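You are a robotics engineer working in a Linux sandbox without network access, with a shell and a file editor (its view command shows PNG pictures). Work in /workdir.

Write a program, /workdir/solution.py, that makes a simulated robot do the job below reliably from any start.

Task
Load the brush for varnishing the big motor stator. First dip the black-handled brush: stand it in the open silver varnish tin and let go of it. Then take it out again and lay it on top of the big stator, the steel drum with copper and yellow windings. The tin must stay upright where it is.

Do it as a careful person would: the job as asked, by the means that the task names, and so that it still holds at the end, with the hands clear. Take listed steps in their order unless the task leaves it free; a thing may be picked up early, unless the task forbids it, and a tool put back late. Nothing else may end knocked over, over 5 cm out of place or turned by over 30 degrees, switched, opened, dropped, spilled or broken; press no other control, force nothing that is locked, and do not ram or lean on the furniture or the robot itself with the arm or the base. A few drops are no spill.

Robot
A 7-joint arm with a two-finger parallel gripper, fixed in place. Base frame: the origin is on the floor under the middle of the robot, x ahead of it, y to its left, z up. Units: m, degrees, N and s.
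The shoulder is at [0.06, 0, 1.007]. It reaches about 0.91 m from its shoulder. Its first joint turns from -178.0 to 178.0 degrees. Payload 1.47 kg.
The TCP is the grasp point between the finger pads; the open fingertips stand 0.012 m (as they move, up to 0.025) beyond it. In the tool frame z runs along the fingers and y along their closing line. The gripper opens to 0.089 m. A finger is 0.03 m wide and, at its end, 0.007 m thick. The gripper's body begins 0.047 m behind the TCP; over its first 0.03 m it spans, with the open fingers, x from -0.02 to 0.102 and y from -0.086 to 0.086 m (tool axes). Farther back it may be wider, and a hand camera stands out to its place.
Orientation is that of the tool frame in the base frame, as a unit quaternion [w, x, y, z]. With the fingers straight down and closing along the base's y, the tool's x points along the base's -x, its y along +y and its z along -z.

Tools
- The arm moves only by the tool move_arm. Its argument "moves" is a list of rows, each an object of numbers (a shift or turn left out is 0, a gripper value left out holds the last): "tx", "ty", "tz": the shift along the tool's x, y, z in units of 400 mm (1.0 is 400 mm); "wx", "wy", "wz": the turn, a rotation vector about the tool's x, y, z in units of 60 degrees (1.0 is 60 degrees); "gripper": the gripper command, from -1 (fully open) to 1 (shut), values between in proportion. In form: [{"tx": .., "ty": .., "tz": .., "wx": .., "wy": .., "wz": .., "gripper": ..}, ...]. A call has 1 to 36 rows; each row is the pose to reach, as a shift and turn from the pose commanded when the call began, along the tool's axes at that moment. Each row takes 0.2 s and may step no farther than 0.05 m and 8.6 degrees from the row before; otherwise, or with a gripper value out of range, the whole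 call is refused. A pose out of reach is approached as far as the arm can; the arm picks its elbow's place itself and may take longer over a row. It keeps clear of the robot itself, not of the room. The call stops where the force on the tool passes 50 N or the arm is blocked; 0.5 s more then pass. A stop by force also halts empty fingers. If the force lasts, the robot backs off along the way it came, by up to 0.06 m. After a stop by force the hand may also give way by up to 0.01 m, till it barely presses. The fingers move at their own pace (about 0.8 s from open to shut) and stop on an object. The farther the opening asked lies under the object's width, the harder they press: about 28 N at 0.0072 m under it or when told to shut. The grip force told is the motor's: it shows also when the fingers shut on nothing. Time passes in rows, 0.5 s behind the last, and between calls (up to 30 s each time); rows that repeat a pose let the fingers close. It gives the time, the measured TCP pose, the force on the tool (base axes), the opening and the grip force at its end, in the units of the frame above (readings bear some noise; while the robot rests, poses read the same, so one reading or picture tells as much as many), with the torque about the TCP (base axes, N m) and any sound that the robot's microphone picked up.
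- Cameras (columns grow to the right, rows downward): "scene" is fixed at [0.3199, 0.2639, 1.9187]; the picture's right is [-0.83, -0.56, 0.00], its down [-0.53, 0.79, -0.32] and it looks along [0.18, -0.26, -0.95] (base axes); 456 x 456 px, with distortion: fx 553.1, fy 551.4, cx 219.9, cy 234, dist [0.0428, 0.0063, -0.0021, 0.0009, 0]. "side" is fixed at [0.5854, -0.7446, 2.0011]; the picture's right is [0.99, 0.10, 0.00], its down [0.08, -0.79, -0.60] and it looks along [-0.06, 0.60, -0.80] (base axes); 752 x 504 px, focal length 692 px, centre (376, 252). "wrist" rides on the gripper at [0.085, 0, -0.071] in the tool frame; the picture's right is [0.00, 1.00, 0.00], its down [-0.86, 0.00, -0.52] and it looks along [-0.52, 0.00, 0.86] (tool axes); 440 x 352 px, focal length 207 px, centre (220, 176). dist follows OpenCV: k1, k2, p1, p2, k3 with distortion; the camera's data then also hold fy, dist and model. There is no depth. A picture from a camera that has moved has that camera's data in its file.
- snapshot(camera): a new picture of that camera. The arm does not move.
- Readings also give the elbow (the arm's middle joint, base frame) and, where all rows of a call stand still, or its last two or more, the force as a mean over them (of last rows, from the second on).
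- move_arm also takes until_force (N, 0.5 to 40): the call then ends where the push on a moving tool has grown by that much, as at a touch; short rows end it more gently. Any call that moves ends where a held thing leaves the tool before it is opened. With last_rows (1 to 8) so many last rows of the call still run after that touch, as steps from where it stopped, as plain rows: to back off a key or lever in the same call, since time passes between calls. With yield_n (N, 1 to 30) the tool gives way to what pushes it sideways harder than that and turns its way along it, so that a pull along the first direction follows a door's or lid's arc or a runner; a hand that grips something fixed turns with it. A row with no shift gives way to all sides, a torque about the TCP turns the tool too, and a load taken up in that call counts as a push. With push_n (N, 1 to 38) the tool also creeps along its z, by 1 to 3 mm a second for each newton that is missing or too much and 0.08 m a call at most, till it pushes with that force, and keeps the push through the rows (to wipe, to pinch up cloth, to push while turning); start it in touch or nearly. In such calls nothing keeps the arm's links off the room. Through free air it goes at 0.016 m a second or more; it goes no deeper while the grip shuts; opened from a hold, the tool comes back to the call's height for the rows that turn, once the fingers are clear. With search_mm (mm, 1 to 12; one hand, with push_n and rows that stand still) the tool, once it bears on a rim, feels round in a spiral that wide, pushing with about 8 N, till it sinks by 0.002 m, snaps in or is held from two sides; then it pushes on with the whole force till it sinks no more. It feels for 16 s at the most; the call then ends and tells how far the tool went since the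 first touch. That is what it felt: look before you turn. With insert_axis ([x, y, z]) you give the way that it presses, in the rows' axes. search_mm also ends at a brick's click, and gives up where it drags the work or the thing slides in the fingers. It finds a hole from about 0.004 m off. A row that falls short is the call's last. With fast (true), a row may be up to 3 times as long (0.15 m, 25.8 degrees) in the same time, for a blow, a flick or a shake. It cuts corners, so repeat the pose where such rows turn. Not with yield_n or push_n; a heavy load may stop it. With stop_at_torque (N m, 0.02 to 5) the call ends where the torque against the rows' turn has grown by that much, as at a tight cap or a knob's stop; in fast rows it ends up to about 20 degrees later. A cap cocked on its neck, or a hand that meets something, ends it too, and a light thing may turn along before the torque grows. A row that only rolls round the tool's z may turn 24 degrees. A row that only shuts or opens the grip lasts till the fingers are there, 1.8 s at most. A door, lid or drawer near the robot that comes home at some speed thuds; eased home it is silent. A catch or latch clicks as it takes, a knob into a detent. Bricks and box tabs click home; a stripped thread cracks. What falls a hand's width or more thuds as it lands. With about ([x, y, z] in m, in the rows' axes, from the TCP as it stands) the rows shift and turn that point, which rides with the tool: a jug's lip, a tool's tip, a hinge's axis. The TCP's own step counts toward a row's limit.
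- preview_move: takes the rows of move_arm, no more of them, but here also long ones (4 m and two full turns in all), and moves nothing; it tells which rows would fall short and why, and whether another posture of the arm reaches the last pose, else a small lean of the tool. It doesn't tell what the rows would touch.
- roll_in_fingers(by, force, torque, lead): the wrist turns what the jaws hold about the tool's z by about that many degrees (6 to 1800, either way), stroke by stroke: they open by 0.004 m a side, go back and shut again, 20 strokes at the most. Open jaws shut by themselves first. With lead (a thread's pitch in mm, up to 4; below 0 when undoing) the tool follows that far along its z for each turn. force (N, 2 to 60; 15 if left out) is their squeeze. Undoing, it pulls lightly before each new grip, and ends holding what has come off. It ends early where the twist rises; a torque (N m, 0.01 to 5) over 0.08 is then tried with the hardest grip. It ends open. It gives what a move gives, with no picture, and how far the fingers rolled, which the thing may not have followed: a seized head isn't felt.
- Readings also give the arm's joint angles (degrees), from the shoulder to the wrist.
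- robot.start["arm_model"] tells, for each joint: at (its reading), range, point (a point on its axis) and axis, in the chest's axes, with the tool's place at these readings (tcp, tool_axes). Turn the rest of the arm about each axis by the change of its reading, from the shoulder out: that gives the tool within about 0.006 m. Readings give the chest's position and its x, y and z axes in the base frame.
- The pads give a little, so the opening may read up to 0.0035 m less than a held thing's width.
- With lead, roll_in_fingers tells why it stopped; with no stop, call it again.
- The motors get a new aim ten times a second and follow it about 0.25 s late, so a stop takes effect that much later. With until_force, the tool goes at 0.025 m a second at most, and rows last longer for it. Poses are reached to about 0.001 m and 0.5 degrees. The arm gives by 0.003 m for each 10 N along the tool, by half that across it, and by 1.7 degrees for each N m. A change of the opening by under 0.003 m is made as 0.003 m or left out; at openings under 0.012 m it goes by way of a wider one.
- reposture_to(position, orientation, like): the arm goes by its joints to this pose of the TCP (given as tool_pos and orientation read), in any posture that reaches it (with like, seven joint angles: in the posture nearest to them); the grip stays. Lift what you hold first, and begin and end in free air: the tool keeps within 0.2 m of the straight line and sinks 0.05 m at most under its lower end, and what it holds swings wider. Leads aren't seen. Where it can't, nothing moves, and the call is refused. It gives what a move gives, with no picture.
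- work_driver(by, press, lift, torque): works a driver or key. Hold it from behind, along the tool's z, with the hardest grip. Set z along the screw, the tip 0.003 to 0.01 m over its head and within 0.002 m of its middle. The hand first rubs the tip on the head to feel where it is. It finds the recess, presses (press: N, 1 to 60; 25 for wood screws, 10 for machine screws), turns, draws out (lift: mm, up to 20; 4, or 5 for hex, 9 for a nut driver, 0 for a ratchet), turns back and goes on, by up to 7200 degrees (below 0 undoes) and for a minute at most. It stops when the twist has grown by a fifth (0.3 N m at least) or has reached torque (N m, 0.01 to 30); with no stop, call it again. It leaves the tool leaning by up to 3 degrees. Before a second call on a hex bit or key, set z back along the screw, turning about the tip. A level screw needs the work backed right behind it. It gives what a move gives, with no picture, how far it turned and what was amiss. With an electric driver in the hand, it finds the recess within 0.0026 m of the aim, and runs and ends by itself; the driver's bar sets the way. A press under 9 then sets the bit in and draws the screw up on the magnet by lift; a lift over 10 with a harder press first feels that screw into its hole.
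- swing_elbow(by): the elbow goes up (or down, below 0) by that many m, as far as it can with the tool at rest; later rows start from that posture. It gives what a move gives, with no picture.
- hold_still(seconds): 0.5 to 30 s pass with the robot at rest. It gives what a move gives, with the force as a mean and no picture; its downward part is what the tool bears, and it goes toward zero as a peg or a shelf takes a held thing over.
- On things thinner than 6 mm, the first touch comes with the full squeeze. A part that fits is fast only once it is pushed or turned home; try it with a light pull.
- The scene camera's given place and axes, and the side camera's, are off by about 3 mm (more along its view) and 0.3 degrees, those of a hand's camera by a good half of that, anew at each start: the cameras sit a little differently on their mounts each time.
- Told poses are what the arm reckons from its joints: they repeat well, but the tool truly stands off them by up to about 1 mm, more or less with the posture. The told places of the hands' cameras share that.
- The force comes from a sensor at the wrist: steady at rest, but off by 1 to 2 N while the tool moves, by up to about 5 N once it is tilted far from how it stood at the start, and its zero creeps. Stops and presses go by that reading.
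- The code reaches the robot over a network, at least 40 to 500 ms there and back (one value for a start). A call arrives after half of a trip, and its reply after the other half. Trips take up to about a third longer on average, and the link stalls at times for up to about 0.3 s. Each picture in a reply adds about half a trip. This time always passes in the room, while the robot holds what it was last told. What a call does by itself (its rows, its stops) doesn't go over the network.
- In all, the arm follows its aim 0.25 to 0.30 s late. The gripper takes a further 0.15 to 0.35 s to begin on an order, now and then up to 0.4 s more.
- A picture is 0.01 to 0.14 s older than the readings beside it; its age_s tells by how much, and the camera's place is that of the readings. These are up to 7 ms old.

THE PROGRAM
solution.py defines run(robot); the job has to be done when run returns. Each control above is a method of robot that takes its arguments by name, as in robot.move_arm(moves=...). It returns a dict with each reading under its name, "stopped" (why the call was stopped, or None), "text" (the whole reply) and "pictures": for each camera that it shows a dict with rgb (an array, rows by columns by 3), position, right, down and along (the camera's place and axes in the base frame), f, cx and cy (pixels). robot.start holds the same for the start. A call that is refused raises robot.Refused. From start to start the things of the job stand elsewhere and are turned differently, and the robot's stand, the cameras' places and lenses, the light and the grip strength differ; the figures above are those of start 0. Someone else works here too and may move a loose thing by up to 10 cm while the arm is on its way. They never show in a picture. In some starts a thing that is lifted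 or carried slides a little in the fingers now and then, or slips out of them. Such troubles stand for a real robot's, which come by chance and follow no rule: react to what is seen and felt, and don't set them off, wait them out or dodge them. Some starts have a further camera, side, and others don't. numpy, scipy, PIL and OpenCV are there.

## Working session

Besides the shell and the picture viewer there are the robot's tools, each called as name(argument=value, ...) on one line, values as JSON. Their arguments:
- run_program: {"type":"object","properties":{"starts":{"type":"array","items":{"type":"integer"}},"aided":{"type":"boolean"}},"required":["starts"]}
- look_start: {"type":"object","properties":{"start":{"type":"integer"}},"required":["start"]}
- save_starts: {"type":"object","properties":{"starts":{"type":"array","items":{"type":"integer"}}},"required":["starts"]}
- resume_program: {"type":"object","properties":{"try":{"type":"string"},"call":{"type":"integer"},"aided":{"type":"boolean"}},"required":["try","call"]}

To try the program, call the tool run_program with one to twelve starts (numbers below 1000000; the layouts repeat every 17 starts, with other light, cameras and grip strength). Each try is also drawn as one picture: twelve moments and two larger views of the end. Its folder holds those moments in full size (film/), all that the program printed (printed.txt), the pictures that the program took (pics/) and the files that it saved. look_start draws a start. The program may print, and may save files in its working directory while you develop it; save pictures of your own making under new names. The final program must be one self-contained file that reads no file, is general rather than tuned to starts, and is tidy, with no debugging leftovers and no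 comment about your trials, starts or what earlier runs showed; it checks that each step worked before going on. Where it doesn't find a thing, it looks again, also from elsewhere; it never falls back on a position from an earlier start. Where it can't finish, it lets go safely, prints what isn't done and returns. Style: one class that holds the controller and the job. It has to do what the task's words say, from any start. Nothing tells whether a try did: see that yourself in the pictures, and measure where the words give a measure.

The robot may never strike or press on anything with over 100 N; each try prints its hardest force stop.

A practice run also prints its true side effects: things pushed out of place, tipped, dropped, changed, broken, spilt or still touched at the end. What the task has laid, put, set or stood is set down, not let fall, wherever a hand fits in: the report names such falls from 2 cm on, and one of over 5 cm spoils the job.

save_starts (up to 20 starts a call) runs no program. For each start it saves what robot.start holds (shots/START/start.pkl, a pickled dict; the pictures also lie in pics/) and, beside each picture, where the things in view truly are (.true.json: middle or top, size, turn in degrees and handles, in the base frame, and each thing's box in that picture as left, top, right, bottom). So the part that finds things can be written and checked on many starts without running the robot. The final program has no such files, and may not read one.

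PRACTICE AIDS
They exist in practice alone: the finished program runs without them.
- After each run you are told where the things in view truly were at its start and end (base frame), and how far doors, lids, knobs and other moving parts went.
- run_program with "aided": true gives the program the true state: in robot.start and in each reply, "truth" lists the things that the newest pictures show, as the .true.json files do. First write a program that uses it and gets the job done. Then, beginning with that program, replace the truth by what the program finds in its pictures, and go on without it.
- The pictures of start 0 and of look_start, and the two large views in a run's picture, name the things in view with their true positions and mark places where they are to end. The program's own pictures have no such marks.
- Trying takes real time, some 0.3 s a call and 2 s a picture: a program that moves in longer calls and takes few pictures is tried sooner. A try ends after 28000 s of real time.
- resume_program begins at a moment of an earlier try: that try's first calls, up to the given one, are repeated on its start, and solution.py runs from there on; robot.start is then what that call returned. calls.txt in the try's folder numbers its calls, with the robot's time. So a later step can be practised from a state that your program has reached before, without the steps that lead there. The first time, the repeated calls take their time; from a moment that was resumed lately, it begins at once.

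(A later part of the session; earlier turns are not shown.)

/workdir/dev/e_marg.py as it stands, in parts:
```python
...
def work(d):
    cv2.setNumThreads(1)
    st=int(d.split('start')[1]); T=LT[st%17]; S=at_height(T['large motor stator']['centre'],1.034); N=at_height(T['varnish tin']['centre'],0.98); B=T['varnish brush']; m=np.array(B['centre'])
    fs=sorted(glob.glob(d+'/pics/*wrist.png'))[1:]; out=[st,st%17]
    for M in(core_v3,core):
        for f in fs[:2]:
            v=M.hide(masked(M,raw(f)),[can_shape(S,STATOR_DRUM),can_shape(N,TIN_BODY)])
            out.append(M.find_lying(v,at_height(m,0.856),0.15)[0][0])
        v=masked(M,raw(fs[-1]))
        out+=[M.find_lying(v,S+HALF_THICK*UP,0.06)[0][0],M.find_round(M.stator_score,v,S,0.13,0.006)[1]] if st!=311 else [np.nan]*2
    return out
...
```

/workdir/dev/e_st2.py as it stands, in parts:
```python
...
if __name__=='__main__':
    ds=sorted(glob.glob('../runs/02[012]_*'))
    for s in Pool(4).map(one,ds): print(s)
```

run_program(starts=[311,487,459,402,481,472,448,495,466,438])

```text
start 311: the program ran to its end; ended at 110 s after 65 calls; force stops 0; side effects: none; picture: runs/029_start311/film.png
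truly, at the start (base frame, m): varnish brush middle [0.743, -0.252, 0.856], turned 44.0 degrees; varnish tin top [0.397, 0.146, 0.854], turned -49.0 degrees; large motor stator middle [0.67, 0.044, 0.944], turned -38.0 degrees
truly, at the end (base frame, m): varnish brush middle [0.671, 0.044, 1.04], turned 53.0 degrees; varnish tin top [0.397, 0.146, 0.854], turned -49.0 degrees; large motor stator middle [0.67, 0.044, 0.944], turned -38.0 degrees; varnish brush bristles middle [0.727, 0.119, 1.041], turned to -0.1 degrees (shut -40.0, open 40.0); cardboard sheet middle [0.691, 0.066, 0.852], turned -52.0 degrees; blue wire offcut middle [0.818, -0.058, 0.855], turned -169.0 degrees; blue wire offcut middle [0.801, -0.084, 0.853], turned 174.0 degrees; varnish tin middle [0.397, 0.146, 0.915], turned -49.0 degrees; blue wire offcut middle [0.81, -0.11, 0.851], turned 137.0 degrees; small red pliers handle middle [0.917, -0.064, 0.855], turned to 0.0 degrees (shut 0.0, open 32.0); steel pin punch middle [0.887, 0.238, 0.855], turned 38.0 degrees; small red pliers middle [0.931, -0.055, 0.855], turned 101.0 degrees; wooden stirring stick middle [0.936, 0.192, 0.854], turned 28.0 degrees; spliced lead middle [0.799, 0.333, 0.853], turned -33.0 degrees
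truly, parts that move: varnish brush bristles turns from -40 (shut) to 40 (open) degrees: 0.2 at the start, -2 to 0.3 on the way, -0.1 at the end; combination pliers handle turns from 0 (shut) to 32 (open) degrees: -0 at the start, -0 to -0 on the way, -0 at the end; small red pliers handle turns from 0 (shut) to 32 (open) degrees: 0 at the start, 0 to 0 on the way, 0 at the end; small steel pliers handle turns from 0 (shut) to 32 (open) degrees: -0 at the start, -0 to -0 on the way, -0 at the end; diagonal pliers handle turns from 0 (shut) to 32 (open) degrees: 0 at the start, 0 to 0 on the way, 0 at the end; lighter button slides from 0 (shut) to 4 (open) mm: -0 at the start, -0 to -0 on the way, -0 at the end
Done: the brush was stood in the tin and now lies on the stator.

start 487: the program ran to its end; ended at 97 s after 66 calls; force stops 0; side effects: none; picture: runs/029_start487/film.png
truly, at the start (base frame, m): varnish brush middle [0.699, -0.23, 0.856], turned -74.0 degrees; large motor stator middle [0.634, 0.079, 0.944], turned -38.0 degrees; varnish tin middle [0.368, 0.192, 0.915], turned 135.0 degrees; wire lacing hook middle [0.341, 0.351, 0.855], turned -149.0 degrees; wooden tamping stick middle [0.27, 0.4, 0.861], turned -127.0 degrees; small screwdriver middle [0.277, 0.362, 0.86], turned -133.0 degrees; lighter button middle [0.22, 0.396, 0.855], slid to -0.0 (shut 0.0, open 0.004); fibre slot drift middle [0.39, 0.405, 0.853], turned 2.0 degrees; gas lighter middle [0.241, 0.428, 0.855], turned -133.0 degrees
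truly, at the end (base frame, m): varnish brush middle [0.634, 0.078, 1.04], turned 58.0 degrees; large motor stator middle [0.634, 0.079, 0.944], turned -38.0 degrees; varnish brush bristles middle [0.683, 0.157, 1.04], turned to 0.1 degrees (shut -40.0, open 40.0); cardboard sheet middle [0.656, 0.102, 0.852], turned -52.0 degrees; blue wire offcut middle [0.782, -0.023, 0.855], turned -169.0 degrees; blue wire offcut middle [0.766, -0.049, 0.853], turned 174.0 degrees; varnish tin middle [0.368, 0.192, 0.915], turned 135.0 degrees; blue wire offcut middle [0.774, -0.075, 0.851], turned 137.0 degrees; small red pliers handle middle [0.882, -0.029, 0.855], turned to 0.0 degrees (shut 0.0, open 32.0); steel pin punch middle [0.852, 0.273, 0.855], turned 38.0 degrees; small red pliers middle [0.896, -0.019, 0.855], turned 101.0 degrees; wooden stirring stick middle [0.901, 0.227, 0.854], turned 28.0 degrees; spliced lead middle [0.764, 0.368, 0.853], turned -33.0 degrees
truly, parts that move: lighter button slides from 0 (shut) to 4 (open) mm: -0 at the start, -0 to -0 on the way, -0 at the end; small red pliers handle turns from 0 (shut) to 32 (open) degrees: 0 at the start, 0 to 0 on the way, 0 at the end; varnish brush bristles turns from -40 (shut) to 40 (open) degrees: 0.2 at the start, -0.8 to 0.3 on the way, 0.1 at the end; combination pliers handle turns from 0 (shut) to 32 (open) degrees: -0 at the start, -0 to -0 on the way, -0 at the end; small steel pliers handle turns from 0 (shut) to 32 (open) degrees: -0 at the start, -0 to -0 on the way, -0 at the end; diagonal pliers handle turns from 0 (shut) to 32 (open) degrees: 0 at the start, 0 to 0 on the way, 0 at the end
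Done: the brush was stood in the tin and now lies on the stator.

start 459: the program ran to its end; ended at 102 s after 70 calls; force stops 0; side effects: none; picture: runs/029_start459/film.png
truly, at the start (base frame, m): varnish brush middle [0.61, -0.207, 0.856], turned -7.0 degrees; large motor stator middle [0.564, 0.079, 0.944], turned -38.0 degrees; varnish tin middle [0.277, 0.187, 0.915], turned -113.0 degrees
truly, at the end (base frame, m): varnish brush middle [0.563, 0.078, 1.04], turned 60.0 degrees; varnish tin top [0.277, 0.187, 0.854], turned -113.0 degrees; large motor stator middle [0.564, 0.079, 0.944], turned -38.0 degrees; varnish brush bristles middle [0.61, 0.159, 1.04], turned to 0.1 degrees (shut -40.0, open 40.0); cardboard sheet middle [0.585, 0.102, 0.852], turned -52.0 degrees; blue wire offcut middle [0.712, -0.023, 0.855], turned -169.0 degrees; blue wire offcut middle [0.695, -0.049, 0.853], turned 175.0 degrees; blue wire offcut middle [0.703, -0.075, 0.851], turned 137.0 degrees; varnish tin middle [0.277, 0.187, 0.915], turned -113.0 degrees; small red pliers handle middle [0.811, -0.029, 0.855], turned to 0.0 degrees (shut 0.0, open 32.0); steel pin punch middle [0.781, 0.273, 0.855], turned 38.0 degrees; small red pliers middle [0.825, -0.019, 0.855], turned 101.0 degrees; wooden stirring stick middle [0.83, 0.227, 0.854], turned 28.0 degrees; spliced lead middle [0.693, 0.368, 0.853], turned -33.0 degrees; tangled copper wad middle [0.93, 0.098, 0.899], turned -84.0 degrees
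truly, parts that move: varnish brush bristles turns from -40 (shut) to 40 (open) degrees: 0.2 at the start, -1.1 to 0.3 on the way, 0.1 at the end; small red pliers handle turns from 0 (shut) to 32 (open) degrees: 0 at the start, 0 to 0 on the way, 0 at the end; combination pliers handle turns from 0 (shut) to 32 (open) degrees: -0 at the start, -0 to -0 on the way, 0 at the end; small steel pliers handle turns from 0 (shut) to 32 (open) degrees: -0 at the start, -0 to -0 on the way, -0 at the end; lighter button slides from 0 (shut) to 4 (open) mm: -0 at the start, -0 to -0 on the way, -0 at the end; diagonal pliers handle turns from 0 (shut) to 32 (open) degrees: 0 at the start, 0 to 0 on the way, 0 at the end
Done: the brush was stood in the tin and now lies on the stator.

start 402: the program ran to its end; ended at 107 s after 69 calls; force stops 0; side effects: none; picture: runs/029_start402/film.png
truly, at the start (base frame, m): varnish brush middle [0.699, -0.23, 0.856], turned -74.0 degrees; large motor stator middle [0.634, 0.079, 0.944], turned -38.0 degrees; varnish tin middle [0.368, 0.192, 0.915], turned 135.0 degrees
truly, at the end (base frame, m): varnish brush middle [0.631, 0.078, 1.04], turned 59.0 degrees; large motor stator middle [0.634, 0.08, 0.944], turned -38.0 degrees; varnish brush bristles middle [0.68, 0.158, 1.04], turned to 0.2 degrees (shut -40.0, open 40.0); cardboard sheet middle [0.656, 0.102, 0.852], turned -52.0 degrees; blue wire offcut middle [0.782, -0.023, 0.855], turned -169.0 degrees; blue wire offcut middle [0.766, -0.049, 0.853], turned 174.0 degrees; varnish tin middle [0.368, 0.192, 0.915], turned 135.0 degrees; blue wire offcut middle [0.774, -0.075, 0.851], turned 137.0 degrees; small red pliers handle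 middle [0.882, -0.029, 0.855], turned to 0.0 degrees (shut 0.0, open 32.0); steel pin punch middle [0.852, 0.273, 0.855], turned 38.0 degrees; small red pliers middle [0.896, -0.019, 0.855], turned 101.0 degrees; wooden stirring stick middle [0.901, 0.227, 0.854], turned 28.0 degrees; spliced lead middle [0.764, 0.368, 0.853], turned -33.0 degrees
truly, parts that move: varnish brush bristles turns from -40 (shut) to 40 (open) degrees: 0.2 at the start, -0.4 to 0.3 on the way, 0.2 at the end; combination pliers handle turns from 0 (shut) to 32 (open) degrees: -0 at the start, -0 to -0 on the way, -0 at the end; small red pliers handle turns from 0 (shut) to 32 (open) degrees: 0 at the start, 0 to 0 on the way, 0 at the end; small steel pliers handle turns from 0 (shut) to 32 (open) degrees: -0 at the start, -0 to -0 on the way, -0 at the end; diagonal pliers handle turns from 0 (shut) to 32 (open) degrees: 0 at the start, 0 to 0 on the way, 0 at the end; lighter button slides from 0 (shut) to 4 (open) mm: -0 at the start, -0 to -0 on the way, -0 at the end
Done: the brush was stood in the tin and now lies on the stator.

start 481: the program ran to its end; ended at 91 s after 65 calls; force stops 0; side effects: none; picture: runs/029_start481/film.png
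truly, at the start (base frame, m): varnish brush middle [0.743, -0.252, 0.856], turned 44.0 degrees; varnish tin top [0.397, 0.146, 0.854], turned -49.0 degrees; large motor stator middle [0.67, 0.044, 0.944], turned -38.0 degrees
truly, at the end (base frame, m): varnish brush middle [0.672, 0.046, 1.04], turned 52.0 degrees; large motor stator middle [0.67, 0.044, 0.944], turned -38.0 degrees; varnish brush bristles middle [0.73, 0.121, 1.041], turned to -0.1 degrees (shut -40.0, open 40.0); cardboard sheet middle [0.691, 0.066, 0.852], turned -52.0 degrees; blue wire offcut middle [0.818, -0.059, 0.855], turned -169.0 degrees; blue wire offcut middle [0.801, -0.084, 0.853], turned 174.0 degrees; varnish tin middle [0.397, 0.146, 0.915], turned -49.0 degrees; blue wire offcut middle [0.809, -0.111, 0.851], turned 137.0 degrees; steel pin punch middle [0.887, 0.237, 0.855], turned 38.0 degrees; small red pliers handle middle [0.917, -0.064, 0.855], turned to 0.0 degrees (shut 0.0, open 32.0); small red pliers middle [0.931, -0.055, 0.855], turned 101.0 degrees; wooden stirring stick middle [0.936, 0.192, 0.854], turned 28.0 degrees; spliced lead middle [0.799, 0.332, 0.853], turned -33.0 degrees
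truly, parts that move: varnish brush bristles turns from -40 (shut) to 40 (open) degrees: 0.2 at the start, -1.4 to 0.3 on the way, -0.1 at the end; combination pliers handle turns from 0 (shut) to 32 (open) degrees: -0 at the start, -0 to -0 on the way, -0 at the end; small red pliers handle turns from 0 (shut) to 32 (open) degrees: 0 at the start, 0 to 0 on the way, 0 at the end; small steel pliers handle turns from 0 (shut) to 32 (open) degrees: -0 at the start, -0 to -0 on the way, -0 at the end; diagonal pliers handle turns from 0 (shut) to 32 (open) degrees: 0 at the start, 0 to 0 on the way, 0 at the end; lighter button slides from 0 (shut) to 4 (open) mm: -0 at the start, -0 to -0 on the way, -0 at the end
Done: the brush was stood in the tin and now lies on the stator.

start 472: the program ran to its end; ended at 98 s after 67 calls; force stops 0; side effects: none; picture: runs/029_start472/film.png
truly, at the start (base frame, m): varnish brush middle [0.507, -0.13, 0.856], turned -52.0 degrees; large motor stator middle [0.599, 0.044, 0.944], turned -38.0 degrees; varnish tin middle [0.351, 0.162, 0.915], turned -134.0 degrees
truly, at the end (base frame, m): varnish brush middle [0.603, 0.046, 1.04], turned 55.0 degrees; large motor stator middle [0.599, 0.044, 0.944], turned -38.0 degrees; varnish brush bristles middle [0.656, 0.123, 1.041], turned to -0.1 degrees (shut -40.0, open 40.0); cardboard sheet middle [0.621, 0.066, 0.852], turned -52.0 degrees; blue wire offcut middle [0.747, -0.058, 0.855], turned -169.0 degrees; blue wire offcut middle [0.731, -0.084, 0.853], turned 174.0 degrees; blue wire offcut middle [0.739, -0.11, 0.851], turned 137.0 degrees; varnish tin middle [0.351, 0.162, 0.915], turned -134.0 degrees; small red pliers handle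 middle [0.847, -0.064, 0.855], turned to 0.0 degrees (shut 0.0, open 32.0); steel pin punch middle [0.816, 0.238, 0.855], turned 38.0 degrees; small red pliers middle [0.86, -0.055, 0.855], turned 101.0 degrees; wooden stirring stick middle [0.865, 0.192, 0.854], turned 28.0 degrees; spliced lead middle [0.728, 0.333, 0.853], turned -33.0 degrees; tangled copper wad middle [0.966, 0.063, 0.899], turned -84.0 degrees
truly, parts that move: varnish brush bristles turns from -40 (shut) to 40 (open) degrees: 0.2 at the start, -1.7 to 0.3 on the way, -0.1 at the end; small red pliers handle turns from 0 (shut) to 32 (open) degrees: 0 at the start, 0 to 0 on the way, 0 at the end; combination pliers handle turns from 0 (shut) to 32 (open) degrees: -0 at the start, -0 to -0 on the way, -0 at the end; lighter button slides from 0 (shut) to 4 (open) mm: -0 at the start, -0 to -0 on the way, -0 at the end; diagonal pliers handle turns from 0 (shut) to 32 (open) degrees: 0 at the start, 0 to 0 on the way, 0 at the end
Done: the brush was stood in the tin and now lies on the stator.

start 448: the program ran to its end; ended at 105 s after 75 calls; force stops 0; side effects: none; picture: runs/029_start448/film.png
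truly, at the start (base frame, m): varnish brush middle [0.555, -0.227, 0.856], turned -58.0 degrees; varnish tin top [0.418, 0.248, 0.854], turned -59.0 degrees; large motor stator middle [0.564, 0.009, 0.944], turned -38.0 degrees
truly, at the end (base frame, m): varnish brush middle [0.566, 0.006, 1.04], turned 50.0 degrees; large motor stator middle [0.564, 0.009, 0.944], turned -38.0 degrees; varnish brush bristles middle [0.626, 0.079, 1.041], turned to -0.1 degrees (shut -40.0, open 40.0); cardboard sheet middle [0.585, 0.031, 0.852], turned -52.0 degrees; blue wire offcut middle [0.712, -0.094, 0.855], turned -169.0 degrees; blue wire offcut middle [0.695, -0.12, 0.853], turned 175.0 degrees; blue wire offcut middle [0.703, -0.146, 0.851], turned 137.0 degrees; varnish tin middle [0.418, 0.248, 0.915], turned -59.0 degrees; small red pliers handle middle [0.811, -0.099, 0.855], turned to 0.0 degrees (shut 0.0, open 32.0); steel pin punch middle [0.781, 0.202, 0.855], turned 38.0 degrees; small red pliers middle [0.825, -0.09, 0.855], turned 101.0 degrees; wooden stirring stick middle [0.83, 0.157, 0.854], turned 28.0 degrees; spliced lead middle [0.693, 0.297, 0.853], turned -33.0 degrees; tangled copper wad middle [0.93, 0.027, 0.899], turned -84.0 degrees
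truly, parts that move: varnish brush bristles turns from -40 (shut) to 40 (open) degrees: 0.2 at the start, -2 to 0.3 on the way, -0.1 at the end; combination pliers handle turns from 0 (shut) to 32 (open) degrees: -0 at the start, -0 to -0 on the way, -0 at the end; small red pliers handle turns from 0 (shut) to 32 (open) degrees: 0 at the start, 0 to 0 on the way, 0 at the end; lighter button slides from 0 (shut) to 4 (open) mm: -0 at the start, -0 to -0 on the way, -0 at the end; diagonal pliers handle turns from 0 (shut) to 32 (open) degrees: 0 at the start, 0 to 0 on the way, 0 at the end
Done: the brush was stood in the tin and now lies on the stator.

start 495: the program ran to its end; ended at 128 s after 73 calls; force stops 0; side effects: none; picture: runs/029_start495/film.png
truly, at the start (base frame, m): varnish brush middle [0.606, -0.252, 0.856], turned 47.0 degrees; large motor stator middle [0.528, 0.044, 0.944], turned -38.0 degrees; varnish tin middle [0.284, 0.163, 0.915], turned 128.0 degrees
truly, at the end (base frame, m): varnish brush middle [0.524, 0.046, 1.04], turned 58.0 degrees; large motor stator middle [0.528, 0.044, 0.944], turned -38.0 degrees; varnish brush bristles middle [0.574, 0.125, 1.041], turned to -0.1 degrees (shut -40.0, open 40.0); cardboard sheet middle [0.55, 0.066, 0.852], turned -52.0 degrees; blue wire offcut middle [0.676, -0.058, 0.855], turned -169.0 degrees; blue wire offcut middle [0.66, -0.084, 0.853], turned 175.0 degrees; varnish tin middle [0.284, 0.163, 0.915], turned 128.0 degrees; blue wire offcut middle [0.668, -0.11, 0.851], turned 137.0 degrees; small red pliers handle middle [0.776, -0.064, 0.855], turned to 0.0 degrees (shut 0.0, open 32.0); steel pin punch middle [0.746, 0.238, 0.855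], turned 38.0 degrees; small red pliers middle [0.79, -0.055, 0.855], turned 101.0 degrees; wooden stirring stick middle [0.795, 0.192, 0.854], turned 28.0 degrees; spliced lead middle [0.657, 0.333, 0.853], turned -33.0 degrees
truly, parts that move: varnish brush bristles turns from -40 (shut) to 40 (open) degrees: 0.2 at the start, -1.4 to 0.3 on the way, -0.1 at the end; small red pliers handle turns from 0 (shut) to 32 (open) degrees: 0 at the start, 0 to 0 on the way, 0 at the end; combination pliers handle turns from 0 (shut) to 32 (open) degrees: -0 at the start, -0 to -0 on the way, -0 at the end; small steel pliers handle turns from 0 (shut) to 32 (open) degrees: -0 at the start, -0 to -0 on the way, -0 at the end; diagonal pliers handle turns from 0 (shut) to 32 (open) degrees: 0 at the start, 0 to 0 on the way, 0 at the end; lighter button slides from 0 (shut) to 4 (open) mm: -0 at the start, -0 to -0 on the way, -0 at the end
Done: the brush was stood in the tin and now lies on the stator.

start 466: the program ran to its end; ended at 109 s after 71 calls; force stops 0; side effects: none; picture: runs/029_start466/film.png
truly, at the start (base frame, m): varnish brush middle [0.679, -0.18, 0.856], turned 35.0 degrees; large motor stator middle [0.634, 0.079, 0.944], turned -38.0 degrees; varnish tin middle [0.433, 0.255, 0.915], turned -61.0 degrees; cardboard sheet middle [0.656, 0.102, 0.852], turned -52.0 degrees; wire lacing hook middle [0.341, 0.351, 0.855], turned -149.0 degrees
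truly, at the end (base frame, m): varnish brush middle [0.635, 0.079, 1.04], turned 58.0 degrees; large motor stator middle [0.634, 0.079, 0.944], turned -38.0 degrees; varnish brush bristles middle [0.685, 0.158, 1.041], turned to -0.1 degrees (shut -40.0, open 40.0); cardboard sheet middle [0.656, 0.102, 0.852], turned -52.0 degrees; blue wire offcut middle [0.782, -0.023, 0.855], turned -169.0 degrees; varnish tin middle [0.433, 0.255, 0.915], turned -61.0 degrees; blue wire offcut middle [0.766, -0.049, 0.853], turned 174.0 degrees; blue wire offcut middle [0.774, -0.075, 0.851], turned 137.0 degrees; small red pliers handle middle [0.882, -0.029, 0.855], turned to 0.0 degrees (shut 0.0, open 32.0); steel pin punch middle [0.852, 0.273, 0.855], turned 38.0 degrees; small red pliers middle [0.896, -0.019, 0.855], turned 101.0 degrees; wooden stirring stick middle [0.901, 0.227, 0.854], turned 28.0 degrees; spliced lead middle [0.764, 0.368, 0.853], turned -33.0 degrees
truly, parts that move: varnish brush bristles turns from -40 (shut) to 40 (open) degrees: 0.2 at the start, -0.8 to 0.3 on the way, -0.1 at the end; small red pliers handle turns from 0 (shut) to 32 (open) degrees: 0 at the start, 0 to 0 on the way, 0 at the end; combination pliers handle turns from 0 (shut) to 32 (open) degrees: -0 at the start, -0 to -0 on the way, -0 at the end; small steel pliers handle turns from 0 (shut) to 32 (open) degrees: -0 at the start, -0 to -0 on the way, -0 at the end; diagonal pliers handle turns from 0 (shut) to 32 (open) degrees: 0 at the start, 0 to 0 on the way, 0 at the end; lighter button slides from 0 (shut) to 4 (open) mm: -0 at the start, -0 to -0 on the way, -0 at the end
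Done: the brush was stood in the tin and now lies on the stator.

start 438: the program ran to its end; ended at 91 s after 66 calls; force stops 0; side effects: none; picture: runs/029_start438/film.png
truly, at the start (base frame, m): varnish brush middle [0.507, -0.13, 0.856], turned -52.0 degrees; large motor stator middle [0.599, 0.044, 0.944], turned -38.0 degrees; varnish tin middle [0.351, 0.162, 0.915], turned -134.0 degrees; wire lacing hook middle [0.305, 0.315, 0.855], turned -149.0 degrees; fibre slot drift middle [0.355, 0.369, 0.853], turned 2.0 degrees; small screwdriver middle [0.242, 0.327, 0.86], turned -133.0 degrees; wooden tamping stick middle [0.235, 0.365, 0.861], turned -127.0 degrees; cardboard sheet middle [0.621, 0.066, 0.852], turned -52.0 degrees
truly, at the end (base frame, m): varnish brush middle [0.597, 0.041, 1.04], turned 55.0 degrees; large motor stator middle [0.599, 0.044, 0.944], turned -38.0 degrees; varnish brush bristles middle [0.651, 0.117, 1.04], turned to 0.2 degrees (shut -40.0, open 40.0); cardboard sheet middle [0.621, 0.066, 0.852], turned -52.0 degrees; blue wire offcut middle [0.747, -0.058, 0.855], turned -169.0 degrees; blue wire offcut middle [0.731, -0.084, 0.853], turned 175.0 degrees; blue wire offcut middle [0.739, -0.11, 0.851], turned 137.0 degrees; varnish tin middle [0.351, 0.162, 0.915], turned -134.0 degrees; small red pliers handle middle [0.847, -0.064, 0.855], turned to 0.0 degrees (shut 0.0, open 32.0); steel pin punch middle [0.816, 0.238, 0.855], turned 38.0 degrees; small red pliers middle [0.86, -0.055, 0.855], turned 101.0 degrees; wooden stirring stick middle [0.865, 0.192, 0.854], turned 28.0 degrees; spliced lead middle [0.728, 0.333, 0.853], turned -33.0 degrees; tangled copper wad middle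 [0.966, 0.063, 0.899], turned -84.0 degrees
truly, parts that move: varnish brush bristles turns from -40 (shut) to 40 (open) degrees: 0.2 at the start, -0.2 to 0.3 on the way, 0.2 at the end; combination pliers handle turns from 0 (shut) to 32 (open) degrees: -0 at the start, -0 to -0 on the way, -0 at the end; small red pliers handle turns from 0 (shut) to 32 (open) degrees: 0 at the start, 0 to 0 on the way, 0 at the end; diagonal pliers handle turns from 0 (shut) to 32 (open) degrees: 0 at the start, 0 to 0 on the way, 0 at the end; lighter button slides from 0 (shut) to 4 (open) mm: -0 at the start, -0 to -0 on the way, -0 at the end
Done: the brush was stood in the tin and now lies on the stator.
```

```bash
cd /workdir/dev; sed -i 's/ if st!=311 else \[np.nan\]\*2//' e_marg.py; python e_marg.py 029; sed -i "s/02\[012\]_\*/029_*/; /start311/d" e_st2.py; python e_st2.py | awk '{printf "%s tin%s val%s; ", substr($1,10),$3,$5}'; cmp core.py ../solution.py && echo same
```

```text
confirm close onstator stator (old | new)
[[0.32 0.6  0.69 0.67 0.43 0.7  0.88 0.6 ]
 [0.43 0.66 0.82 0.7  0.47 0.71 0.89 0.69]
 [0.64 0.74 0.87 0.74 0.7  0.77 0.9  0.73]
 [0.78 0.76 0.9  0.77 0.8  0.81 0.93 0.76]]
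402 11 [0.44 0.75 0.84 0.76 0.47 0.8  0.9  0.74]
448 6 [0.55 0.68 0.87 0.75 0.6  0.71 0.89 0.74]
487 11 [0.32 0.68 0.87 0.67 0.43 0.71 0.91 0.6 ]
311 tin0.57 val0.93; 402 tin0.55 val0.94; 438 tin0.54 val0.94; 448 tin0.57 val0.94; 459 tin0.58 val0.97; 466 tin0.52 val0.93; 472 tin0.57 val0.97; 481 tin0.58 val0.96; 487 tin0.53 val0.94; 495 tin0.55 val0.97; same
```

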